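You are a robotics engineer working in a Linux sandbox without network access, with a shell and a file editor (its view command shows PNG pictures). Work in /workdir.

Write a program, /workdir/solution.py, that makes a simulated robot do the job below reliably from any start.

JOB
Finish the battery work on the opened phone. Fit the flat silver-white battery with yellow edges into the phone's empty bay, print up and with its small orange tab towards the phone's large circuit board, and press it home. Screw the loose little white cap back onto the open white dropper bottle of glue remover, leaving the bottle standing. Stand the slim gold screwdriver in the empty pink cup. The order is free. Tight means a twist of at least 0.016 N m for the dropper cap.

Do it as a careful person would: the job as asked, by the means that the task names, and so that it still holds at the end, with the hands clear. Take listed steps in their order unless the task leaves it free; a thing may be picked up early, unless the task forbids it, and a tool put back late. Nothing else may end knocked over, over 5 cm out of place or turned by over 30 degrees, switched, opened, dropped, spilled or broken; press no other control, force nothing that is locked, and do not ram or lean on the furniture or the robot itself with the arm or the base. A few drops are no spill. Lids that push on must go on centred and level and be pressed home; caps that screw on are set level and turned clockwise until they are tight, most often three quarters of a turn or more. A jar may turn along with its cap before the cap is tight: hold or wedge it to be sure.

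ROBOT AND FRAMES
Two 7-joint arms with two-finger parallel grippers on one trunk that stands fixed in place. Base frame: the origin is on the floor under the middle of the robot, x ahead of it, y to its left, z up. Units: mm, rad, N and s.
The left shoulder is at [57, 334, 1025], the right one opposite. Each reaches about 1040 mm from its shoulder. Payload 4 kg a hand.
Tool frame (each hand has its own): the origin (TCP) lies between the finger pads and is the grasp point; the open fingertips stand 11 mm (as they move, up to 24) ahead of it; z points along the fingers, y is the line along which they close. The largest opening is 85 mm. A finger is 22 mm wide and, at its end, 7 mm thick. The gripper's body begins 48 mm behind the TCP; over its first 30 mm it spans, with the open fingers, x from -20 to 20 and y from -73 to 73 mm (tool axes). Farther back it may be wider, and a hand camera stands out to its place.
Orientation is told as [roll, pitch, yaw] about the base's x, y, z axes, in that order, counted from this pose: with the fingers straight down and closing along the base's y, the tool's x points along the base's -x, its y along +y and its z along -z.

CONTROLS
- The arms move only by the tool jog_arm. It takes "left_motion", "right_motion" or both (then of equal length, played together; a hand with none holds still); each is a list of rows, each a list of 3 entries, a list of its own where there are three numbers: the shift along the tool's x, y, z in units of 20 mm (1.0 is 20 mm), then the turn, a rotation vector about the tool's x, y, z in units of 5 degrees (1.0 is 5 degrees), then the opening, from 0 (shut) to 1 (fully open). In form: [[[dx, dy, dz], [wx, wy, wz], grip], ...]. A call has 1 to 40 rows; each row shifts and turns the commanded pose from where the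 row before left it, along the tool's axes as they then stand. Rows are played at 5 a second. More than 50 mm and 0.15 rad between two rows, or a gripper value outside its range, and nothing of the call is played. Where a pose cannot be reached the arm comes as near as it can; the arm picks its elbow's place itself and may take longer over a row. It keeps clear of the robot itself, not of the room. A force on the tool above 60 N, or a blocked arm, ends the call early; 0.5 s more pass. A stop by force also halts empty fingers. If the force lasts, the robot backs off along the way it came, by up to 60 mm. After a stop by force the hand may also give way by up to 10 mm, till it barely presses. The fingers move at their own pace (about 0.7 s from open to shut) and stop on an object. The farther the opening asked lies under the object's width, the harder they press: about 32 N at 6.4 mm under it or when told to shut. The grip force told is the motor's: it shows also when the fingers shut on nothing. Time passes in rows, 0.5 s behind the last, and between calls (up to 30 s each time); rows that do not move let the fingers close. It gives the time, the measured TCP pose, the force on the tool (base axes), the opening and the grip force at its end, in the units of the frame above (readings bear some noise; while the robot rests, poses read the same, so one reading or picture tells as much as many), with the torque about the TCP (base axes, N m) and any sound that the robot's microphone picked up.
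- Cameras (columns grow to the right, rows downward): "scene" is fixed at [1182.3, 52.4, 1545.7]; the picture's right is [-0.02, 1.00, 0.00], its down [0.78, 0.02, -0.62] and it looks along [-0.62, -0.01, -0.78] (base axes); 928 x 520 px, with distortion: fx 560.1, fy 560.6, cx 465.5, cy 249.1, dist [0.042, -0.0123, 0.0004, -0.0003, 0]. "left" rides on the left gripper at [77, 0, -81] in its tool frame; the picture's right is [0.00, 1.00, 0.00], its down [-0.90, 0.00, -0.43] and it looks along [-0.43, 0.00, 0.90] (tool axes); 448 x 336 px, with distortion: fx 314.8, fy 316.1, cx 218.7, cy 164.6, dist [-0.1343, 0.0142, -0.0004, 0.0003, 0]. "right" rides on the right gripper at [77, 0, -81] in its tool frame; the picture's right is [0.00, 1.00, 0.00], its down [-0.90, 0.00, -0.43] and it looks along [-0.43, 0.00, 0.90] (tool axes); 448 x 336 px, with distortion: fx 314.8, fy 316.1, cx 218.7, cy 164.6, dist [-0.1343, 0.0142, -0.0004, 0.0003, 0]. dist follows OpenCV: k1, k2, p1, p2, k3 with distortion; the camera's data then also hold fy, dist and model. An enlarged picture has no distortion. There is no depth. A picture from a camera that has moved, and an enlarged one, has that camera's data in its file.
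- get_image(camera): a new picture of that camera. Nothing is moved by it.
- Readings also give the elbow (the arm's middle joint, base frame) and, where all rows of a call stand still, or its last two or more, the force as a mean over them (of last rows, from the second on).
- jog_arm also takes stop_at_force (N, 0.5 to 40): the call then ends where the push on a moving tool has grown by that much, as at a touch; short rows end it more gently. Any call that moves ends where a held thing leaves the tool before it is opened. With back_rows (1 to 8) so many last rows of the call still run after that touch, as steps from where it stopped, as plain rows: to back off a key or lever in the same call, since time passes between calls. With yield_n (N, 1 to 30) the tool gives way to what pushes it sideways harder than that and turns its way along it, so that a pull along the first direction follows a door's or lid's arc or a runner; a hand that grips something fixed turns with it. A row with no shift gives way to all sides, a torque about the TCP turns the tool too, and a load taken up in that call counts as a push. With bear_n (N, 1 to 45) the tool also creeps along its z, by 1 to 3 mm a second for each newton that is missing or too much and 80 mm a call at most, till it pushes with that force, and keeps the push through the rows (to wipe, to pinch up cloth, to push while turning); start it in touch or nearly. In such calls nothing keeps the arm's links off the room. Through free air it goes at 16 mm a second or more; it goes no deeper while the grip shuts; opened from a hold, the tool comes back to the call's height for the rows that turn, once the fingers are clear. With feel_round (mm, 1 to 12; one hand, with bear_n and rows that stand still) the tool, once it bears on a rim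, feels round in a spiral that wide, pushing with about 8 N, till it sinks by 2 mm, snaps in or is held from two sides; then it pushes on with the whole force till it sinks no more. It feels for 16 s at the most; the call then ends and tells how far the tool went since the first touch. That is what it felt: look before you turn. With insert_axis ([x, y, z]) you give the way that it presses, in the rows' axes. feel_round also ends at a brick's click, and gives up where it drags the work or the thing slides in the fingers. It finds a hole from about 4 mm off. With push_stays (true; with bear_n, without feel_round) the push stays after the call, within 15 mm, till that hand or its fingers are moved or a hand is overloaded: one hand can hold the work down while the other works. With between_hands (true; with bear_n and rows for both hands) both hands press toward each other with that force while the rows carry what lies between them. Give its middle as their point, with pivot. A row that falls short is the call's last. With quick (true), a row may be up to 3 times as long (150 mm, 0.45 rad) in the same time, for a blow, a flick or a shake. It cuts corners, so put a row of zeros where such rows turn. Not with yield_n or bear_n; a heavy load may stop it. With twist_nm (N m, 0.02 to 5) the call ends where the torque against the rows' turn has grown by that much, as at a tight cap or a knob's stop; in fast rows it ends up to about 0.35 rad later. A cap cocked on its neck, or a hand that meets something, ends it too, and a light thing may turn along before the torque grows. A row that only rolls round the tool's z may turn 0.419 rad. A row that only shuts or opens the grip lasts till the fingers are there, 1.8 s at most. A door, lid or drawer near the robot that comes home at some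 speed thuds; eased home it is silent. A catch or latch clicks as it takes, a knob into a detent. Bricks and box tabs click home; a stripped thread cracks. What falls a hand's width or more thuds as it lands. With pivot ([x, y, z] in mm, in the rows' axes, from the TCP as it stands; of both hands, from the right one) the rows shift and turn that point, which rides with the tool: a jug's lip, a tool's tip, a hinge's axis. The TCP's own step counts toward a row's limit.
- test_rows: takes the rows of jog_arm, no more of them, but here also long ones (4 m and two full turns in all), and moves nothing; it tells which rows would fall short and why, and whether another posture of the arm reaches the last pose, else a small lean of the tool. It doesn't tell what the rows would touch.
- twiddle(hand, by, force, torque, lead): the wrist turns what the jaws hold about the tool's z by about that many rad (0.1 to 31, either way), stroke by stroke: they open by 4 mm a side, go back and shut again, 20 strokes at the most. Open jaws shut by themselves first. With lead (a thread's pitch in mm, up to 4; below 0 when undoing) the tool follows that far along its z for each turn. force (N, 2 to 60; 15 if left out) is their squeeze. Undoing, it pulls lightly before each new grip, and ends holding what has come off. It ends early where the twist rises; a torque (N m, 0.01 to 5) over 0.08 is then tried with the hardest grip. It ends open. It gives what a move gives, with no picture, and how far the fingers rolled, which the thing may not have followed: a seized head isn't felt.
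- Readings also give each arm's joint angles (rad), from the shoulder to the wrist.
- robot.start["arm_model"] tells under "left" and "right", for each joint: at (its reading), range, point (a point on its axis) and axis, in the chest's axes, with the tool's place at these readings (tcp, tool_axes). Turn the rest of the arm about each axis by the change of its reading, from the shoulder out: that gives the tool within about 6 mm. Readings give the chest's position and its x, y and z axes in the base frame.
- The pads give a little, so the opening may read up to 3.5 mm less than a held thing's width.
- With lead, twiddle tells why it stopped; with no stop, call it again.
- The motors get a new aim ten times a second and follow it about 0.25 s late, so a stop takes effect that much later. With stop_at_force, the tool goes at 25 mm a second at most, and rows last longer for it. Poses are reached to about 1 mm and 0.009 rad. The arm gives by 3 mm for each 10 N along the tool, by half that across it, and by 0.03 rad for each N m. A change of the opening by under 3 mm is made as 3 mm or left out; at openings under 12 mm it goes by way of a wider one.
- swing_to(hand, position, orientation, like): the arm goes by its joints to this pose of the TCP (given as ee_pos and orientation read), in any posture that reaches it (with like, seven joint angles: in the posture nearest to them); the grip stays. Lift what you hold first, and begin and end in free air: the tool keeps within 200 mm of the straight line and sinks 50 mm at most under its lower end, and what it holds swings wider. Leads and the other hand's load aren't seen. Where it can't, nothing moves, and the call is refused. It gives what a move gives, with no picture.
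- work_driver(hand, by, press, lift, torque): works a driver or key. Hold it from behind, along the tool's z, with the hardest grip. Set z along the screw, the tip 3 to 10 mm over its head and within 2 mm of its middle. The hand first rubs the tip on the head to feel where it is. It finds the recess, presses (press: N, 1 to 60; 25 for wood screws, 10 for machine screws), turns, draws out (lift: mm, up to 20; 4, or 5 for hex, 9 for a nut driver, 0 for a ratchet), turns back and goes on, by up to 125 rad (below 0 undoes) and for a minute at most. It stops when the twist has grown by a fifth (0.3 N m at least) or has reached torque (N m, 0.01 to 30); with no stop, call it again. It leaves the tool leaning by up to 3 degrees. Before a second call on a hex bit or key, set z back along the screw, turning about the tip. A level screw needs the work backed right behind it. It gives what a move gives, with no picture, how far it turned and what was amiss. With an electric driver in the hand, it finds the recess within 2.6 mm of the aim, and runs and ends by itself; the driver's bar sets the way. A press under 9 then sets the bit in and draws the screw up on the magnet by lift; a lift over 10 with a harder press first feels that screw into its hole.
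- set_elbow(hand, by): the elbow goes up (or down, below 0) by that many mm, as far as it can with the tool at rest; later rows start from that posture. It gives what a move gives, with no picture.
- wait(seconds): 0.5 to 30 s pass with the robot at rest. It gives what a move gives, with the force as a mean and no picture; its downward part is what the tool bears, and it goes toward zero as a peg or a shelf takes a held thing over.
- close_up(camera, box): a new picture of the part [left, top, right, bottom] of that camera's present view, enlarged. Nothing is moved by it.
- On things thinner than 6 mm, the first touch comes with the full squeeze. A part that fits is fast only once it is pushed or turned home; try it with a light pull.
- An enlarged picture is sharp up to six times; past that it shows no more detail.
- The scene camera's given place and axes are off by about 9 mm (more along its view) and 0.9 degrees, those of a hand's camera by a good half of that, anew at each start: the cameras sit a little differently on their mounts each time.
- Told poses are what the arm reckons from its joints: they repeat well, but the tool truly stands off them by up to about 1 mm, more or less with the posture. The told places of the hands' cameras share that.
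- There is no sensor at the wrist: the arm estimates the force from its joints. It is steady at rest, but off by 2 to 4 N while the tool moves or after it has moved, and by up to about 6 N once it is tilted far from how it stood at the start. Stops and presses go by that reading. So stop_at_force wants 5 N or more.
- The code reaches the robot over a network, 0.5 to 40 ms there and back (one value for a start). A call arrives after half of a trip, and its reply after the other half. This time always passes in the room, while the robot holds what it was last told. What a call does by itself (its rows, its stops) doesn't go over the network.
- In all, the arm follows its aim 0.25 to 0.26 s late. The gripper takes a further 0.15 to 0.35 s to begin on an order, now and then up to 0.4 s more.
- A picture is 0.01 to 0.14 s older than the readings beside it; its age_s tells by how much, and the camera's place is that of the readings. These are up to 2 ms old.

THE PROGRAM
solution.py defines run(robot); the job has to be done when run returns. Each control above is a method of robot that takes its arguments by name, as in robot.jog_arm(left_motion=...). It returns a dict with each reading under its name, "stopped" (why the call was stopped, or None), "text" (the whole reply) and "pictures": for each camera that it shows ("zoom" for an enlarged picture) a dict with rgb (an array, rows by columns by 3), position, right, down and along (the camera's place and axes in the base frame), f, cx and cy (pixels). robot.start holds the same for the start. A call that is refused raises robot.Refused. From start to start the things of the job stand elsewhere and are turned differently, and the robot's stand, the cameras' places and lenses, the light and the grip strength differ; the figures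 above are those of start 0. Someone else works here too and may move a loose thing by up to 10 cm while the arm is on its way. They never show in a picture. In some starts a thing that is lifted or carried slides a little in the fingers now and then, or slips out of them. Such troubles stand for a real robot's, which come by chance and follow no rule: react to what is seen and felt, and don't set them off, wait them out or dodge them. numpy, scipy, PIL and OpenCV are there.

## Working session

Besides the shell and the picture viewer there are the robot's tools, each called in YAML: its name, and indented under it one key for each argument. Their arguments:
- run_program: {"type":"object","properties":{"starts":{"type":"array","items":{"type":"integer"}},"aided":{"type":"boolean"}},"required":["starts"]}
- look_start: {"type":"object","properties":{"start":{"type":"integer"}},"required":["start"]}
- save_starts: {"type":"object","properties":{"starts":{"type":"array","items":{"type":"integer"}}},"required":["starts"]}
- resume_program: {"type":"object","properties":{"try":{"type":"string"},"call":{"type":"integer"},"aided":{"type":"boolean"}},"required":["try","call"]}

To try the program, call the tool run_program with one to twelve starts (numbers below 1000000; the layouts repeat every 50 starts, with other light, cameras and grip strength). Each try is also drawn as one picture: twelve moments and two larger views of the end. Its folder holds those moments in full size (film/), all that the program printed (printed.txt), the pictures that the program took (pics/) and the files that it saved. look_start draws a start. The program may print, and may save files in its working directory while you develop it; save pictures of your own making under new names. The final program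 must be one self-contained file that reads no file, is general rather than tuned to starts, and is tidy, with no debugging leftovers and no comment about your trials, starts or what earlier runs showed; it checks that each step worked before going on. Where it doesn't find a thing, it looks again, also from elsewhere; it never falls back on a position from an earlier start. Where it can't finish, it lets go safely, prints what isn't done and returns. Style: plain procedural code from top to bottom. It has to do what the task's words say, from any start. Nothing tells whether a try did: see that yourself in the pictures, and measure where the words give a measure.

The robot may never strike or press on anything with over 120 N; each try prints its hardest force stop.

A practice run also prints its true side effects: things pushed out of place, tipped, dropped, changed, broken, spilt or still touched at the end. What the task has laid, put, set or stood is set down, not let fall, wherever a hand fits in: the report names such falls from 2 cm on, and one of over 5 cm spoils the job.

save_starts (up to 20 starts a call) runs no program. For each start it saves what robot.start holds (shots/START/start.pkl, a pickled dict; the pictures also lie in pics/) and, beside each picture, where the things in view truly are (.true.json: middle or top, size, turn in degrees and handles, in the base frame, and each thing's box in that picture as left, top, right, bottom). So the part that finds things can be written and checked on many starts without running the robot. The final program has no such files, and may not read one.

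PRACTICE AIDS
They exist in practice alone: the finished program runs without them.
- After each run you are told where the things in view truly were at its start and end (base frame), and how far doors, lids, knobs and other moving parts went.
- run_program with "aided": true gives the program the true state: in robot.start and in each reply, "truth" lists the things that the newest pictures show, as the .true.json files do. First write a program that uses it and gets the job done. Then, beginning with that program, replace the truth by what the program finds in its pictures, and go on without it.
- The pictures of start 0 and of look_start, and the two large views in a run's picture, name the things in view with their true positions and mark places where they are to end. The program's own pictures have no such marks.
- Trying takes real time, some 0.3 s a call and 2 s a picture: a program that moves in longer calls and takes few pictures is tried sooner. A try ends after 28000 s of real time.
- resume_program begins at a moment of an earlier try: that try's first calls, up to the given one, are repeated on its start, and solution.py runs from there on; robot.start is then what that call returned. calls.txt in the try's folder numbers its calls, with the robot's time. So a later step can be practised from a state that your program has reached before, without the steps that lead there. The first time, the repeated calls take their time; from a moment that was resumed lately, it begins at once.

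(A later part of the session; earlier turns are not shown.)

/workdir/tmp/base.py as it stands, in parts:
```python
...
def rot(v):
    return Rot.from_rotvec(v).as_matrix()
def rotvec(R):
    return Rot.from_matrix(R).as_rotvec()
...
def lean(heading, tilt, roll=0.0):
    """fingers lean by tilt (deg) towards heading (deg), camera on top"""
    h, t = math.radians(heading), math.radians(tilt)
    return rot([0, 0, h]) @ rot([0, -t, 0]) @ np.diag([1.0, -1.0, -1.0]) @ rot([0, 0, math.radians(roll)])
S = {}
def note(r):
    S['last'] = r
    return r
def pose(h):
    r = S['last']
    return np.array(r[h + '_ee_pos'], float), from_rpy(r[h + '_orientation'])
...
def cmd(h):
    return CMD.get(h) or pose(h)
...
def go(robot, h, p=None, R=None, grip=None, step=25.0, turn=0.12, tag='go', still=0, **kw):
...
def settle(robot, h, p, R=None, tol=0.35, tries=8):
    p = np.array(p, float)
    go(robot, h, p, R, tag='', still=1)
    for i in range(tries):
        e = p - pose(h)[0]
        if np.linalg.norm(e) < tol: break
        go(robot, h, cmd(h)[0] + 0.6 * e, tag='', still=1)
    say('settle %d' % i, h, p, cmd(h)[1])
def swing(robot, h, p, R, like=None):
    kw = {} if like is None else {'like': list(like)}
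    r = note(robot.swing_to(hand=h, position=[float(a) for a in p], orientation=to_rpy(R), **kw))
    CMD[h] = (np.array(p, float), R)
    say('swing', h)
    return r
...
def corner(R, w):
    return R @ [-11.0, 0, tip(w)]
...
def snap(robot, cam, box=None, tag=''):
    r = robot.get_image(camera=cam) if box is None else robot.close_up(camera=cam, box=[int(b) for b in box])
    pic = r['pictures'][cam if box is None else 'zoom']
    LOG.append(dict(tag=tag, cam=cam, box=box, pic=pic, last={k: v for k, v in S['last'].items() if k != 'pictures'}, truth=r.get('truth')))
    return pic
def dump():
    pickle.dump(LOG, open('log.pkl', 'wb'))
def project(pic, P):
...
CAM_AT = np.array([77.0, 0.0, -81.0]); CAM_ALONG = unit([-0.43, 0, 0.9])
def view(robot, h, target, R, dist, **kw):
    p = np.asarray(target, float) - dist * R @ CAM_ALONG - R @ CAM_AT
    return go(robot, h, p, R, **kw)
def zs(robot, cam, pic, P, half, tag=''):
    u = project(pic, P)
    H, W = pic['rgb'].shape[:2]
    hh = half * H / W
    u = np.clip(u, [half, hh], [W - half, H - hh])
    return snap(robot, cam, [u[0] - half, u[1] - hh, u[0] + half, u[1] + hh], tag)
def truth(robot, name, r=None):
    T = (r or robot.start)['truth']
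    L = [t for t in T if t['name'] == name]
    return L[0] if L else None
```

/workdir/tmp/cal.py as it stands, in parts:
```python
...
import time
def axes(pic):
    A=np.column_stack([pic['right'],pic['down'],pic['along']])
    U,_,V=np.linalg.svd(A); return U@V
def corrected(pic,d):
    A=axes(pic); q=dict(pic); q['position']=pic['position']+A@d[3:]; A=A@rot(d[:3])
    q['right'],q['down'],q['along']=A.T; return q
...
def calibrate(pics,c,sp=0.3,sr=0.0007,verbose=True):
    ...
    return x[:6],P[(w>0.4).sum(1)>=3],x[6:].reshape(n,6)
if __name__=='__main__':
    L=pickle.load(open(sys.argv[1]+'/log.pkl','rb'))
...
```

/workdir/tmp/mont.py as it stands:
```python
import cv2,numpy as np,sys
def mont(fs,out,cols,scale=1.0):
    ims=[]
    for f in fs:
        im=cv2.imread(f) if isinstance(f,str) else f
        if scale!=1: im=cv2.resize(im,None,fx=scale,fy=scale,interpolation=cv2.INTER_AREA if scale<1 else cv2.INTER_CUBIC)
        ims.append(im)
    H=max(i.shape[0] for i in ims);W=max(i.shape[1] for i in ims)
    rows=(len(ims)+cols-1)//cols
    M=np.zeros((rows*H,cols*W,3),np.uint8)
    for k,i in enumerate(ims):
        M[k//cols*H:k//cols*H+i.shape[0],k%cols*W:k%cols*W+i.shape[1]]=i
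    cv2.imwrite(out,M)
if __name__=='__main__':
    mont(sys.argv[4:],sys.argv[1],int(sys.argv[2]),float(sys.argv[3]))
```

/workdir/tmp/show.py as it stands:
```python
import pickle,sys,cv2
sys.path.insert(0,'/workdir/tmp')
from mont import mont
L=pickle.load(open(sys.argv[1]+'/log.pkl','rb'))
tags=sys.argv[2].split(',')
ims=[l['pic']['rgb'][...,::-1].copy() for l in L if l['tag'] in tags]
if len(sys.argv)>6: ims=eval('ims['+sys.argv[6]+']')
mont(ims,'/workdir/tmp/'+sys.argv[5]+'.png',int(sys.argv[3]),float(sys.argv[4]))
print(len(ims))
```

resume_program:
  try: "008_start1"
  call: 73
  aided: true

```text
start 1: the program ran to its end; ended at 168 s after 26 calls; force stops 0; side effects: remover dropper/cap is still touched; picture: runs/010_start1/film.png
truly, at the start (base frame, mm): opened phone middle [851.0, -37.0, 772.0], turned -99.0 degrees; glue remover bottle middle [864.0, 225.0, 779.0], turned 62.0 degrees; precision screwdriver middle [775.0, -153.0, 767.0], turned 0.0 degrees; cup top [825.0, -160.0, 767.0], turned -90.0 degrees; temperature down key middle [793.0, -273.0, 868.0], slid to -0.0 (shut 0.0, open 2.0); temperature up key middle [783.0, -295.0, 868.0], slid to -0.0 (shut 0.0, open 2.0); air flow dial middle [783.0, -282.0, 834.0], turned to 120.0 degrees (shut 0.0, open 240.0); hot air handpiece middle [780.0, -389.0, 854.0], turned -108.0 degrees; pen cup middle [825.0, -160.0, 793.0], turned -90.0 degrees; charging port board middle [782.0, -26.0, 768.0], turned -99.0 degrees; glue wad middle [831.0, -194.0, 763.0], turned -91.0 degrees; near clamp screw middle [786.0, 293.0, 772.0], turned to -0.0 degrees (shut -3240.0, open 3240.0); hot air station middle [838.0, -351.0, 843.0], turned -114.0 degrees; volume key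 middle [858.0, -100.0, 764.0], turned -90.0 degrees; dropper cap middle [790.0, 200.0, 770.0], turned -90.0 degrees; earthing lead middle [744.0, -350.0, 701.0]
truly, at the end (base frame, mm): opened phone middle [851.0, -37.0, 772.0], turned -99.0 degrees; glue remover bottle middle [876.0, 219.0, 779.0], turned -136.0 degrees; precision screwdriver middle [775.0, -153.0, 767.0], turned 0.0 degrees; cup top [825.0, -160.0, 767.0], turned -90.0 degrees; dropper cap middle [877.0, 219.0, 809.0], turned 103.0 degrees; wire offcut middle [931.0, 208.0, 761.0], turned -90.0 degrees; foam scrap middle [897.0, 148.0, 761.0], turned -90.0 degrees; near holder jaw middle [834.0, 299.0, 776.0], slid to 0.0 (shut -18.0, open 18.0); far holder jaw middle [903.0, 308.0, 776.0], slid to 0.0 (shut -18.0, open 18.0); board holder middle [868.0, 315.0, 770.0], turned -83.0 degrees; far clamp screw middle [952.0, 315.0, 772.0], turned to 0.0 degrees (shut -3240.0, open 3240.0); dropper cap middle [995.0, 163.0, 811.0], turned -90.0 degrees; flux bottle middle [995.0, 163.0, 780.0], turned -90.0 degrees; phone battery middle [817.0, 85.0, 765.0], turned -90.0 degrees; double-sided tape roll middle [989.0, 106.0, 803.0], turned -114.0 degrees; amber tape roll middle [997.0, 107.0, 801.0], turned -124.0 degrees
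truly, parts that move: temperature down key slides from 0 (shut) to 2 (open) mm: -0 at the start, -0 to -0 on the way, -0 at the end; temperature up key slides from 0 (shut) to 2 (open) mm: -0 at the start, -0 to -0 on the way, -0 at the end; air flow dial turns from 0 (shut) to 240 (open) degrees: 120 at the start, 120 to 120 on the way, 120 at the end; near clamp screw turns from -3240 (shut) to 3240 (open) degrees: -0 at the start, -0 to -0 on the way, -0 at the end; near holder jaw slides from -18 (shut) to 18 (open) mm: 0 at the start, 0 to 0 on the way, 0 at the end; far holder jaw slides from -18 (shut) to 18 (open) mm: 0 at the start, 0 to 0 on the way, 0 at the end; far clamp screw turns from -3240 (shut) to 3240 (open) degrees: 0 at the start, 0 to 0 on the way, 0 at the end
ked; the commanded pose is now the measured one 
[0.0, 0.61, -2.87]
free twist 0.12 [([868.0, 223.0, 779.0], -128.0, 0), ([868.0, 223.0, 809.0], 121.0, 0)] z 824.9 F [0.9, 2.1, -1.4] T [-0.05, -0.11, -0.28]  
[-0.002, 0.607, 2.831]
gripped [([869.0, 221.0, 779.0], -128.0, 2), ([869.0, 220.0, 809.0], 122.0, 2)] z 825.5 F [-1.1, 0.8, 0.0] T [-0.05, -0.17, -0.14]  
go [864.8 218.6 824.6] e [ 2.4 -1.8 -0.8] [-0.  -0.9 -0. ]  F [-5.0, 1.8, 13.7] T [0.0, -0.33, -0.04] w 13.2 23.7 q6 0.581 t 145.2 
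bear [([872.0, 221.0, 779.0], -131.0, 0), ([872.0, 221.0, 809.0], 118.0, 1)] z 824.6 F [-5.0, 1.8, 13.7] T [0.0, -0.33, -0.04]  
 -150.4, 1014.3]
right_orientation: [-0.002, 0.0, 0.0]
right_ft_force: [0.1, -1.1, 1.2]
right_mean force: [0.11, -0.95, 1.33]
right_ft_torque: [0.48, 0.05, -0.06]
right_gripper_width: 85.2
right_finger_force: 0.1
right_joint angles: [-0.019, 0.559, -0.674, 1.326, 0.346, 1.374, 2.496]
right_elbow: [280.1, -341.0, 1384.0]
left joints allow a turn about the tool's z of: [4.189, -2.967]
chest position: [-0.6, -0.4, 1024.7]
chest axes: [[1.0, 0.0, 0.0005], [0.0, 1.0, 0.0001], [-0.0005, -0.0001, 1.0]]
wait [([873.0, 220.0, 779.0], -131.0, 0), ([873.0, 220.0, 809.0], 119.0, 0)] z 824.5 F [-4.2, 1.7, 13.3] T [0.0, -0.34, -0.04]  
twist 0.03 [([873.0, 221.0, 779.0], -130.0, 0), ([873.0, 221.0, 809.0], 120.0, 0)] z 824.2 F [-0.8, 0.4, -0.3] T [0.04, -0.18, -0.05] stopped in row 3 (left hand): the torque grew by the amount asked; the commanded pose is now the measured one 
[0.007, 0.625, -2.876] [865.3 218.9 824.2]
twist 0.06 [([877.0, 220.0, 779.0], -136.0, 0), ([877.0, 220.0, 809.0], 102.0, 0)] z 823.7 F [-3.4, 0.6, 12.9] T [0.16, -0.42, -0.01]  
[0.007, 0.648, 3.058] [869.2 220.4 823.7]
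slide (0, -1) [([880.0, 207.0, 779.0], -136.0, 0), ([880.0, 207.0, 809.0], 103.0, 0)] z 822.7 F [-0.7, 6.1, 14.7] T [-0.1, -0.31, -0.3]  
[872.3 208.2 822.7]
slide (0, 1) [([878.0, 214.0, 779.0], -137.0, 1), ([878.0, 214.0, 809.0], 102.0, 1)] z 822.1 F [0.1, -4.3, 14.0] T [0.12, -0.2, -0.03]  
[870.2 215.2 822.1]
slide (-1, 0) [([865.0, 219.0, 779.0], -136.0, 1), ([864.0, 219.0, 809.0], 103.0, 1)] z 822.0 F [3.7, 0.9, 13.9] T [0.11, -0.23, -0.11]  
[856.3 220.2 822. ]
slide (1, 0) [([877.0, 219.0, 779.0], -136.0, 0), ([877.0, 219.0, 809.0], 103.0, 1)] z 821.8 F [-3.3, 0.7, 13.7] T [0.07, -0.17, -0.07]  
[869.2 219.7 821.8]
up [([876.0, 219.0, 779.0], -136.0, 0), ([877.0, 219.0, 809.0], 103.0, 1)] z 821.9 F [0.6, 0.6, 5.9] T [-0.04, -0.22, -0.09]  
[869.  219.9 821.9]
```

```bash
cd /workdir; cat runs/010*/printed.txt | grep -v settle| cut -c1-330 | head -14
```

```text
free twist 0.03 [([868.0, 223.0, 779.0], -128.0, 0), ([868.0, 223.0, 809.0], 121.0, 0)] z 825.9 F [-0.4, 1.9, -1.7] T [-0.24, -0.38, -0.16] stopped in row 2 (left hand): the torque grew by the amount asked; the commanded pose is now the measured one 
[-0.01, 0.616, -2.869]
free twist 0.06 [([868.0, 223.0, 779.0], -128.0, 0), ([868.0, 223.0, 809.0], 121.0, 0)] z 825.1 F [-1.1, 1.9, -1.3] T [-0.22, -0.38, -0.05] stopped in row 2 (left hand): the torque grew by the amount asked; the commanded pose is now the measured one 
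[0.0, 0.61, -2.87]
free twist 0.12 [([868.0, 223.0, 779.0], -128.0, 0), ([868.0, 223.0, 809.0], 121.0, 0)] z 824.9 F [0.9, 2.1, -1.4] T [-0.05, -0.11, -0.28]  
[-0.002, 0.607, 2.831]
gripped [([869.0, 221.0, 779.0], -128.0, 2), ([869.0, 220.0, 809.0], 122.0, 2)] z 825.5 F [-1.1, 0.8, 0.0] T [-0.05, -0.17, -0.14]  
go [864.8 218.6 824.6] e [ 2.4 -1.8 -0.8] [-0.  -0.9 -0. ]  F [-5.0, 1.8, 13.7] T [0.0, -0.33, -0.04] w 13.2 23.7 q6 0.581 t 145.2 
bear [([872.0, 221.0, 779.0], -131.0, 0), ([872.0, 221.0, 809.0], 118.0, 1)] z 824.6 F [-5.0, 1.8, 13.7] T [0.0, -0.33, -0.04]  
 -150.4, 1014.3]
right_orientation: [-0.002, 0.0, 0.0]
right_ft_force: [0.1, -1.1, 1.2]
right_mean force: [0.11, -0.95, 1.33]
right_ft_torque: [0.48, 0.05, -0.06]
```

```bash
cd /workdir; python3 - <<'E'
s=open('tmp/cal.py').read()
a=s.index('def axes'); b=s.index("if __name__")
open('tmp/vis.py','w').write(s[a:b]+'''
def sample(img, uv):
    uv = np.asarray(uv, np.float32)
    return cv2.remap(img, uv[..., 0], uv[..., 1], cv2.INTER_LINEAR, borderMode=cv2.BORDER_REPLICATE)
def in_view(pic, uv, margin=2):
    H, W = pic['rgb'].shape[:2]
    return (uv[..., 0] > margin) & (uv[..., 0] < W - 1 - margin) & (uv[..., 1] > margin) & (uv[..., 1] < H - 1 - margin)
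def edge_normals(pic, X, T, O):
    u = project(pic, X)
    t = project(pic, X + 0.1 * T) - u
    n = np.stack([-t[..., 1], t[..., 0]], -1) / (np.linalg.norm(t, axis=-1, keepdims=True) + 1e-9)
    return u, n * np.where(((project(pic, X + 0.1 * O) - u) * n).sum(-1, keepdims=True) < 0, -1, 1)
def fit_edges(pics, model, channel, p, R, slack, reaches, step=0.08, verbose=False):
    imgs = [cv2.GaussianBlur(channel(q['rgb'].astype(np.float32)), (0, 0), 1.0) for q in pics]
    x = np.zeros(6); slack = np.asarray(slack, float)
    p0, R0_ = np.array(p, float), R
    place = lambda x: (p0 + R0_ @ x[:3], R0_ @ rot(x[3:]))
    for reach in reaches:
        p, R = place(x)
        seen = []; total = 0
        for q, img in zip(pics, imgs):
            X, T, O = model(R.T @ (q['position'] - p))
            u, n = edge_normals(q, X @ R.T + p, T @ R.T, O @ R.T)
            px = q['f'] / np.linalg.norm(q['position'] - p)
            s = np.arange(-reach * px - 2, reach * px + 2.01, 0.5)
            ok = in_view(q, u, 4)
            total += ok.sum()
            v = sample(img, u[:, None] + s[None, :, None] * n[:, None])
            g = v[:, 8:] - v[:, :-8]; s = s[4:-4]
            j = (g * (1 - 0.5 * (s / s[0]) ** 2)).argmax(1); i = np.arange(len(j))
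            top = g[i, j]
            w = np.clip(g - 0.6 * top[:, None], 0, None) * (np.abs(np.arange(len(s)) - j[:, None]) < 7)
            ok &= top > step
            d = (w * s).sum(1) / (w.sum(1) + 1e-9)
            seen.append((q, X[ok], (u + d[:, None] * n)[ok], n[ok], px))
        def gaps(x):
            p, R = place(x)
            return np.concatenate([((project(q, X @ R.T + p) - u) * n).sum(1) / px for q, X, u, n, px in seen])
        scale = max(0.12, reach / 5)
        for _ in range(3):
            w = 1 / (1 + (gaps(x) / scale) ** 2)
            x = least_squares(lambda x: np.r_[gaps(x) * w / 0.3, x / slack], x, x_scale=slack, max_nfev=3).x
    e = np.abs(gaps(x))
    p, R = place(x)
    if verbose: print('  fit', p.round(2), np.degrees(Rot.from_matrix(R).as_euler('xyz')).round(2), 'in', round((e < 0.3).sum() / max(total, 1), 2), 'of', total, 'med', np.median(e).round(3) if len(e) else None)
    return p, R, (e < 0.3).sum() / max(total, 1)
def outline(x0, x1, half, nx, ny):
    X, T, O = [], [], []
    for s in (1, -1):
        for a in (np.arange(nx) + 0.5) / nx:
            X.append([x0 + (x1 - x0) * a, s * half, 0]); T.append([1, 0, 0]); O.append([0, s, 0])
        for a in (np.arange(ny) + 0.5) / ny:
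            X.append([x1 if s > 0 else x0, (2 * a - 1) * half * 0.95, 0]); T.append([0, 1, 0]); O.append([s, 0, 0])
    return np.array(X), np.array(T, float), np.array(O, float)
def joined(*parts):
    return tuple(np.concatenate(a) for a in zip(*parts))
def strip_model(eye):
    return outline(-41.0, 41.0, 8.25, 30, 15)
def bands_model(eye):
    return joined(outline(38.6, 41.5, 30.5, 4, 16), outline(-41.5, -38.0, 30.5, 4, 16))
def lightness(rgb):
    return np.log(rgb.mean(2) + 30)
def not_yellow(rgb):
    return (rgb[..., 2] + 20) / (rgb[..., :2].mean(2) + 20)
MOUNT = {}
def look(robot, h, P=None, size=None, tag=''):
    pic = snap(robot, h, tag=tag) if P is None else None
    if P is not None:
        base = dict(robot.start['pictures'][h]); p, R = pose(h)
        base['position'] = p + R @ CAM_AT; base['right'] = R[:, 1]; base['along'] = R @ CAM_ALONG; base['down'] = np.cross(base['along'], base['right'])
        base = corrected(base, MOUNT[h])
        half = min(223, max(38, size / 2 * 315 / np.linalg.norm(base['position'] - P) * 4 / 3))
        pic = zs(robot, h, base, P, half, tag)
    return corrected(pic, MOUNT[h]) if h in MOUNT else pic
def zrot(deg):
    return rot([0, 0, math.radians(deg)])
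''')
E
cat > tmp/e9.py <<'E'
def calib(robot, o):
    h = 'left'; pics = []
    for T, hd, tl, rl, d in [((830, 40), -10, 35, 0, 260), ((830, 150), 15, 45, 0, 220), ((820, 70), -20, 25, 45, 190), ((830, -40), -45, 40, 0, 220), ((830, 60), -20, 70, 0, 200), ((830, 100), -20, 45, -45, 300)]:
        view(robot, h, np.array([*T, 765]) + o, lean(hd, tl, rl), d, still=2, tag='')
        pics.append(snap(robot, h, tag='cal'))
    MOUNT[h] = calibrate(pics, np.array([830, 40]) + o[:2], verbose=2)[0]
def run(robot):
    note(robot.start); h = 'left'
    o = np.array(truth(robot, 'opened phone')['centre']) - [851, -37, 772]
    swing(robot, h, [600, 200, 1000], lean(-10, 25))
    calib(robot, o)
    ph, Rp = np.array([835.5, -34.6, 769.5]) + o, zrot(-9) @ rot([0, -0.066, 0])
    pics = []
    for hd, tl in [(-45, 60), (10, 50), (-9, 42)]:
        view(robot, h, ph, lean(hd, tl), 175, still=2, tag='')
        pics.append(look(robot, h, ph, 110, 'phone'))
        fit_edges(pics[-1:], strip_model, lightness, ph, Rp, [5, 5, 5, .02, .1, .1], [3, 1.5, 0.7, 0.5], verbose=True)
    ph, Rp, _ = fit_edges(pics, strip_model, lightness, ph, Rp, [5, 5, 5, .02, .1, .1], [3, 1.5, 0.7, 0.5], verbose=True)
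    ba, Rb = np.array([810, 85, 767.]) + o, np.eye(3)
    pics = []
    for hd, tl in [(-35, 60), (0, 38)]:
        view(robot, h, ba, lean(hd, tl), 175, still=2, tag='')
        pics.append(look(robot, h, ba, 110, 'bat'))
        fit_edges(pics[-1:], bands_model, not_yellow, ba, Rb, [5, 5, 5, .1, .1, .1], [3, 1.5, 0.7, 0.5], verbose=True)
    ba, Rb, _ = fit_edges(pics, bands_model, not_yellow, ba, Rb, [5, 5, 5, .01, .01, .1], [3, 1.5, 0.7, 0.5], verbose=True)
    R = lean(math.degrees(math.atan2(Rb[1, 0], Rb[0, 0])), 38)
    go(robot, h, ba + [0, 0, 20] - corner(R, 76), R, 76, still=2)
    go(robot, h, ba + [0, 0, -12] - corner(R, 76), step=1, stop_at_force=5)
    floor = (pose(h)[0] + corner(pose(h)[1], S['last']['left_gripper_width']))[2]
    print('mat', floor, 'battery top', ba[2])
    g = np.array([ba[0], ba[1], floor + 1.0]) - corner(R, 62.5)
    settle(robot, h, g, R)
    go(robot, h, grip=52, still=4)
    p, Rm = pose(h)
    q = look(robot, h, ba + [15, 0, 0], 80, 'held')
    b1, R1, _ = fit_edges([q], bands_model, not_yellow, ba, Rb, [3, 3, 1, .01, .05, .1], [3, 1.5, 0.7, 0.5], verbose=True)
    print('in hand', Rm.T @ (b1 - p), np.degrees(Rot.from_matrix(Rm.T @ R1).as_euler('xyz')))
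    hb, hR = Rm.T @ (b1 - p), Rm.T @ R1
    go(robot, h, g + [0, 0, 22], still=2)
    Rt = Rp @ hR.T
    seat = ph + Rp @ [0.55, 0, 4.0]
    go(robot, h, seat + Rp[:, 2] * 14 - Rt @ hb, Rt, still=2)
    p, Rm = pose(h)
    q = look(robot, h, seat + [15, 0, 14], 80, 'held')
    b1, R1, _ = fit_edges([q], bands_model, not_yellow, p + Rm @ hb, Rm @ hR, [3, 3, 0.3, .01, .05, .1], [3, 1.5, 0.7, 0.5], verbose=True)
    print('in hand', Rm.T @ (b1 - p), np.degrees(Rot.from_matrix(Rm.T @ R1).as_euler('xyz')))
    settle(robot, h, seat + Rp[:, 2] * 5 - Rt @ hb)
    go(robot, h, cmd(h)[0] - Rp[:, 2] * 10, step=0.7, stop_at_force=5)
    print('battery rel seat', Rp.T @ (pose(h)[0] + pose(h)[1] @ hb - seat))
    look(robot, h, seat + [15, 0, 0], 80, 'held')
    zs(robot, 'scene', robot.start['pictures']['scene'], seat, 78, 's')
    go(robot, h, grip=72, still=3)
    view(robot, h, ph, lean(-9, 42), 175, still=2, tag='')
    q = look(robot, h, ph, 110, 'held')
    b1, R1, _ = fit_edges([q], bands_model, not_yellow, seat, Rp, [5, 5, 5, .1, .1, .1], [3, 1.5, 0.7, 0.5], verbose=True)
    print('battery rel seat', Rp.T @ (b1 - seat), np.degrees(rotvec(Rp.T @ R1)), truth(robot, 'phone battery', S['last']))
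    zs(robot, 'scene', robot.start['pictures']['scene'], seat, 78, 's')
    R = lean(-9, 42)
    go(robot, h, seat + [0, 0, 10] - corner(R, 0), R, 0, still=2)
    go(robot, h, cmd(h)[0] - [0, 0, 16], step=1, stop_at_force=5)
    print('touch', (pose(h)[0] + corner(pose(h)[1], 0) - seat))
    for i in range(10):
        r = go(robot, h, cmd(h)[0] - [1.3, -0.2, 4], step=2, still=2)
        print('   ', (pose(h)[0] + corner(pose(h)[1], 0) - seat), [l for l in r['text'].split('\n') if 'sound' in l or 'click' in l])
        if r['left_ft_force'][2] > 42: break
    go(robot, h, seat + [0, 0, 10] - corner(R, 0), step=5)
    view(robot, h, ph, lean(-9, 42), 175, still=2, tag='', grip=85)
    q = look(robot, h, ph, 110, 'held')
    b1, R1, _ = fit_edges([q], bands_model, not_yellow, seat, Rp, [5, 5, 5, .1, .1, .1], [3, 1.5, 0.7, 0.5], verbose=True)
    print('battery rel seat', Rp.T @ (b1 - seat), np.degrees(rotvec(Rp.T @ R1)), truth(robot, 'phone battery', S['last']))
    zs(robot, 'scene', robot.start['pictures']['scene'], seat, 78, 's')
    dump()
E
cat tmp/base.py tmp/vis.py tmp/e9.py > solution.py
```

```text
(no output)
```

run_program:
  starts: [1]
  aided: true

```text
start 1: the program ran to its end; ended at 98 s after 71 calls; force stops 0; side effects: none; picture: runs/011_start1/film.png
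truly, at the start (base frame, mm): opened phone middle [851.0, -37.0, 772.0], turned -99.0 degrees; glue remover bottle middle [864.0, 225.0, 779.0], turned 62.0 degrees; precision screwdriver middle [775.0, -153.0, 767.0], turned 0.0 degrees; cup top [825.0, -160.0, 767.0], turned -90.0 degrees; temperature down key middle [793.0, -273.0, 868.0], slid to -0.0 (shut 0.0, open 2.0); temperature up key middle [783.0, -295.0, 868.0], slid to -0.0 (shut 0.0, open 2.0); air flow dial middle [783.0, -282.0, 834.0], turned to 120.0 degrees (shut 0.0, open 240.0); hot air handpiece middle [780.0, -389.0, 854.0], turned -108.0 degrees; pen cup middle [825.0, -160.0, 793.0], turned -90.0 degrees; charging port board middle [782.0, -26.0, 768.0], turned -99.0 degrees; glue wad middle [831.0, -194.0, 763.0], turned -91.0 degrees; near clamp screw middle [786.0, 293.0, 772.0], turned to -0.0 degrees (shut -3240.0, open 3240.0); hot air station middle [838.0, -351.0, 843.0], turned -114.0 degrees; volume key middle [858.0, -100.0, 764.0], turned -90.0 degrees; dropper cap middle [790.0, 200.0, 770.0], turned -90.0 degrees; earthing lead middle [744.0, -350.0, 701.0]
truly, at the end (base frame, mm): opened phone middle [850.0, -40.0, 772.0], turned -100.0 degrees; glue remover bottle middle [864.0, 225.0, 779.0], turned 62.0 degrees; precision screwdriver middle [775.0, -154.0, 767.0], turned 0.0 degrees; cup top [825.0, -160.0, 767.0], turned -90.0 degrees; charging port board middle [781.0, -28.0, 768.0], turned -100.0 degrees; phone battery middle [837.0, 17.0, 775.0], turned -97.0 degrees; repair mat middle [852.0, -24.0, 761.0], turned -88.0 degrees; main board middle [905.0, -50.0, 776.0], turned -100.0 degrees; pen cup middle [825.0, -160.0, 793.0], turned -90.0 degrees; phone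 back cover middle [912.0, 5.0, 767.0], turned -87.0 degrees; sim tray middle [915.0, 28.0, 765.0], turned -104.0 degrees; glue wad middle [831.0, -194.0, 763.0], turned -92.0 degrees; seal scrap middle [966.0, -42.0, 761.0], turned -90.0 degrees; solder wick case middle [957.0, -105.0, 764.0], turned -88.0 degrees; screw magnet middle [942.0, -135.0, 764.0], turned -90.0 degrees; glue scrap middle [906.0, -178.0, 763.0], turned -90.0 degrees
truly, parts that move: temperature down key slides from 0 (shut) to 2 (open) mm: -0 at the start, -0 to -0 on the way, -0 at the end; temperature up key slides from 0 (shut) to 2 (open) mm: -0 at the start, -0 to -0 on the way, -0 at the end; air flow dial turns from 0 (shut) to 240 (open) degrees: 120 at the start, 120 to 120 on the way, 120 at the end; near clamp screw turns from -3240 (shut) to 3240 (open) degrees: -0 at the start, -0 to -0 on the way, -0 at the end; near holder jaw slides from -18 (shut) to 18 (open) mm: 0 at the start, 0 to 0 on the way, 0 at the end; far holder jaw slides from -18 (shut) to 18 (open) mm: 0 at the start, 0 to 0 on the way, 0 at the end
manded pose now l F [-0.5, 1.7, 1.0] T [-0.07, -0.09, -0.14] w 0.0 33.1 q6 -0.614 t 79.2 
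touch [ 0.62267158  1.37703014 -2.37165598]
go [827.9 -32.6 794.9] e [0.5 0.1 3.6] [-0.1 -0.3  0. ]  F [0.9, 1.2, 4.2] T [-0.06, -0.1, -0.16] w 0.0 31.7 q6 -0.604 t 80.7 
    [-0.05652451  1.62645363 -2.73074   ] []
go [827.8 -32.7 794.8] e [ 1.7 -0.2  7.5] [-0.1 -0.5  0.1]  F [-0.9, 2.0, 8.0] T [-0.05, -0.08, -0.14] w 0.0 31.8 q6 -0.6 t 82.2 
    [-0.0489196   1.55956083 -2.79826125] []
go [827.6 -32.7 794.6] e [ 2.8 -0.4 11.3] [-0.3 -0.8  0.1]  F [-0.6, 1.5, 11.3] T [0.01, -0.08, -0.11] w 0.0 32.1 q6 -0.592 t 83.8 
    [-0.13572556  1.4618299  -2.95574704] []
go [827.1 -32.9 794.7] e [ 3.6 -0.8 15.4] [-0.3 -1.1  0.1]  F [-0.6, 2.1, 14.1] T [-0.02, -0.14, -0.14] w 0.0 31.7 q6 -0.585 t 85.3 
    [-0.51087237  1.24365018 -2.81345897] []
go [826.9 -33.  794.6] e [ 4.7 -1.1 19.3] [-0.5 -1.3  0.1]  F [0.3, 2.0, 15.9] T [-0.05, -0.21, -0.14] w 0.0 31.8 q6 -0.578 t 86.9 
    [-0.59208239  1.08611247 -2.87001207] []
go [826.6 -32.8 794.2] e [ 5.7 -1.1 22.9] [-0.6 -1.7  0.1]  F [0.8, 1.9, 19.1] T [-0.05, -0.3, -0.14] w 0.0 32.0 q6 -0.569 t 88.4 
    [-0.74691091  1.23392945 -3.21708693] []
go [826.4 -33.  794.1] e [ 6.8 -1.5 26.8] [-0.6 -1.8  0.2]  F [-1.4, 2.8, 22.9] T [-0.02, -0.28, -0.14] w 0.0 32.0 q6 -0.565 t 89.9 
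    [-0.86900484  1.04074792 -3.29058466] []
go [826.1 -33.1 794. ] e [ 7.8 -1.8 30.7] [-0.7 -2.2  0.2]  F [-1.2, 3.1, 26.0] T [-0.02, -0.28, -0.14] w 0.0 31.6 q6 -0.559 t 91.5 
    [-0.99530064  0.91634136 -3.32786829] []
go [825.7 -33.5 794.3] e [ 8.7 -2.4 35. ] [-0.7 -2.6  0.2] stopped in row 5 (left hand): the arm was blocked; the commanded pose is now the measured one F [-0.7, 2.4, 1.3] T [-0.05, -0.2, -0.19] w 0.0 32.5 q6 -0.552 t 93.5 {'stops so far': 1}
    [-1.22203544  0.49199647 -2.96392559] []
go [826.  -33.6 794.3] e [ 1.6 -0.3  4. ] [-0.1 -0.1 -0. ]  F [-2.3, 3.0, 4.7] T [-0.04, -0.24, -0.18] w 0.0 31.5 q6 -0.548 t 95.0 {'stops so far': 1}
    [-0.88014741  0.33142686 -2.94442555] []
go [828.8 -34.4 806.4] e [ 0.7  0.  -1.3] [-0.1  0.2  0.1]  F [-0.3, 1.4, -2.1] T [-0.02, -0.33, -0.18] w 0.0 33.7 q6 -0.572 t 96.4 {'stops so far': 1}
  fit [835.95 -36.02 772.24] [ 1.39 -2.97 -9.27] in 0.05 of 80 med 0.016
battery rel seat [-7.71027921e-05 -3.22297809e-01 -5.48596629e-02] [-0.03849857 -0.00626284  0.03646568] {'name': 'phone battery', 'centre': [837.0, 17.0, 775.0], 'size': [63.0, 100.0, 4.0], 'yaw': -97.0, 'tilt': 8, 'foot_top_z': [766.0, 784.0]}
```

```bash
cd /workdir; cat runs/011*/printed.txt | cut -c1-250 | head -44; python3 tmp/show.py runs/011_start1 s 4 0.64 m1;  python3 tmp/show.py runs/011_start1 held 5 0.8 m2; python3 tmp/mont.py tmp/m1.png 1 1 tmp/m1.png tmp/m2.png
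```

```text
swing [600.  200.4 999.9] e [ 0.   0.4 -0.1] [-0.1  0.  -0.2]  F [-0.2, -0.2, -1.6] T [0.0, -0.14, -0.02] w 85.2 0.1 q6 0.679 t 7.9 
tracks 72 obs [72. 37. 50. 44. 44. 53.] inl [60 34 41 36 33 49] med 0.1
rot deg [-0.41  0.15  0.38] t [ 2.86  1.04 -9.53] sd [0.09 0.06 0.12] [0.41 0.48 0.67]
[[-0.01  0.    0.   -0.03 -0.04 -0.04]
 [ 0.    0.01  0.    0.13 -0.12 -0.01]
 [ 0.    0.01 -0.01 -0.02 -0.04 -0.1 ]
 [ 0.01 -0.   -0.01  0.07  0.    0.04]
 [ 0.   -0.01  0.01 -0.    0.24  0.08]
 [-0.01 -0.    0.   -0.14 -0.04  0.04]]
  fit [836.67 -37.31 764.36] [ 0.37 -3.48 -9.12] in 0.83 of 90 med 0.009
  fit [836.81 -35.14 764.06] [-0.06 -3.56 -9.02] in 0.83 of 90 med 0.01
  fit [835.83 -35.67 763.69] [ 0.03 -3.72 -9.04] in 0.83 of 90 med 0.009
  fit [835.67 -35.55 768.28] [ 1.43 -2.96 -9.31] in 0.81 of 270 med 0.111
  fit [809.13  84.34 767.45] [ 0.1   0.05 -0.08] in 1.0 of 80 med 0.014
  fit [809.32  84.17 768.4 ] [0.09 1.14 0.06] in 1.0 of 80 med 0.033
  fit [809.27  84.33 767.43] [ 0.   -0.1  -0.02] in 1.0 of 160 med 0.034
go [828.3  86.8 803.7] e [19.3  2.5 -1.9] [-0.4 -1.5 -7.8]  F [0.2, 0.9, -1.6] T [0.02, -0.22, -0.08] w 76.4 0.0 q6 -0.501 t 38.7 
go [829.4  86.  780.9] e [20.4  1.7  7.3] [-0.3 -1.5 -7.8] stopped in row 27 (left hand): the force on the tool changed by as much as was asked; the commanded pose now l F [-0.2, 1.2, 1.3] T [0.03, -0.11, -0.12] w 76.4 0.6 q6 -0.471 t 44.6 
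mat 762.8721012996976 battery top 767.4334567352145
settle 7 [806.3  84.4 785.2] e [-0.3  0.1  0. ] [ 0.   0.  -0.3]  F [-0.1, 1.9, -0.1] T [-0.22, -0.01, -0.2] w 76.4 0.1 q6 -0.569 t 53.3 
go [806.3  84.4 785.2] e [ 0.2  0.4 -0.1] [ 0.   0.  -0.3]  F [-0.1, 1.7, -0.2] T [-0.21, 0.01, -0.2] w 62.8 40.0 q6 -0.569 t 55.4 
  fit [809.42  83.47 767.76] [ 0.   -1.44 -0.02] in 1.0 of 40 med 0.059
in hand [-8.26757867  0.91159411 15.66533445] [-179.76373502  -36.54423628   -0.37888752]
go [806.7  84.6 807.3] e [0.1 0.3 0.1] [ 0.   0.  -0.4]  F [-0.2, 1.5, -2.2] T [-0.12, -0.17, -0.13] w 62.8 40.1 q6 -0.602 t 56.6 
go [829.1 -22.5 802.8] e [-2.7 12.4 -0.8] [-0.3  0.2  0.7] stopped in row 5 (left hand): the held thing left the tool; the commanded pose is now the measured one F [-0.9, 1.4, 0.2] T [-0.09, -0.17, -0.14] w 50.0 0.1 q6 -0.689 t 58.0 
  fit [832.82 -23.65 785.44] [ 1.17 -2.82 -9.12] in 0.02 of 40 med 0.003
in hand [-8.00792177  0.91260283 15.85679903] [179.87933877 -36.49243823   0.22288208]
settle 7 [834.1 -34.1 799. ] e [1.8 0.6 4.3] [ 0.6 -2.3  0.5]  F [-2.6, 4.0, 24.6] T [0.58, -0.46, -0.01] w 54.4 5.5 q6 -0.679 t 67.0 
go [835.6 -32.1 799.4] e [ 8.9  0.4 40.4] [ 1.1 -2.5  0.7] stopped in row 11 (left hand): the force on the tool changed by as much as was asked; the commanded pose now l F [-1.0, 1.1, 2.6] T [-0.06, -0.07, -0.15] w 52.4 0.4 q6 -0.689 t 69.8 
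battery rel seat [3.76934338 3.70126044 9.60418573]
go [836.5 -30.6 797.1] e [ 0.9  1.5 -2.3] [-0.1  0.   0. ]  F [1.1, 1.1, -1.1] T [-0.08, 0.0, -0.11] w 72.4 0.0 q6 -0.682 t 71.6 
  fit [836.13 -34.74 772.48] [ 1.5  -3.11 -8.53] in 0.05 of 80 med 0.006
battery rel seat [-0.01364481  0.98213265  0.15602135] [ 0.10777884 -0.12168429  0.77541223] {'name': 'phone battery', 'centre': [837.0, 18.0, 775.0], 'size': [63.0, 100.0, 4.0], 'yaw': -98.0, 'tilt': 9, 'foot_top_z': [765.0, 784.0]}
go [829.1 -33.  805.4] e [ 1.   1.4 -2.3] [-0.3  0.4  0. ]  F [-1.6, 1.3, 0.7] T [-0.07, -0.22, -0.04] w 0.0 33.9 q6 -0.634 t 75.1 
go [828.7 -32.9 795.3] e [0.6 1.5 3.6] [-0.4  0.1  0.1] stopped in row 16 (left hand): the force on the tool changed by as much as was asked; the commanded pose now l F [-0.5, 1.7, 1.0] T [-0.07, -0.09, -0.14] w 0.0 33.1 q6 -0.614 t 79.2 
touch [ 0.62267158  1.37703014 -2.37165598]
go [827.9 -32.6 794.9] e [0.5 0.1 3.6] [-0.1 -0.3  0. ]  F [0.9, 1.2, 4.2] T [-0.06, -0.1, -0.16] w 0.0 31.7 q6 -0.604 t 80.7 
    [-0.05652451  1.62645363 -2.73074   ] []
go [827.8 -32.7 794.8] e [ 1.7 -0.2  7.5] [-0.1 -0.5  0.1]  F [-0.9, 2.0, 8.0] T [-0.05, -0.08, -0.14] w 0.0 31.8 q6 -0.6 t 82.2 
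    [-0.0489196   1.55956083 -2.79826125] []
go [827.6 -32.7 794.6] e [ 2.8 -0.4 11.3] [-0.3 -0.8  0.1]  F [-0.6, 1.5, 11.3] T [0.01, -0.08, -0.11] w 0.0 32.1 q6 -0.592 t 83.8 
    [-0.13572556  1.4618299  -2.95574704] []
go [827.1 -32.9 794.7] e [ 3.6 -0.8 15.4] [-0.3 -1.1  0.1]  F [-0.6, 2.1, 14.1] T [-0.02, -0.14, -0.14] w 0.0 31.7 q6 -0.585 t 85.3 
    [-0.51087237  1.24365018 -2.81345897] []
3
5
```

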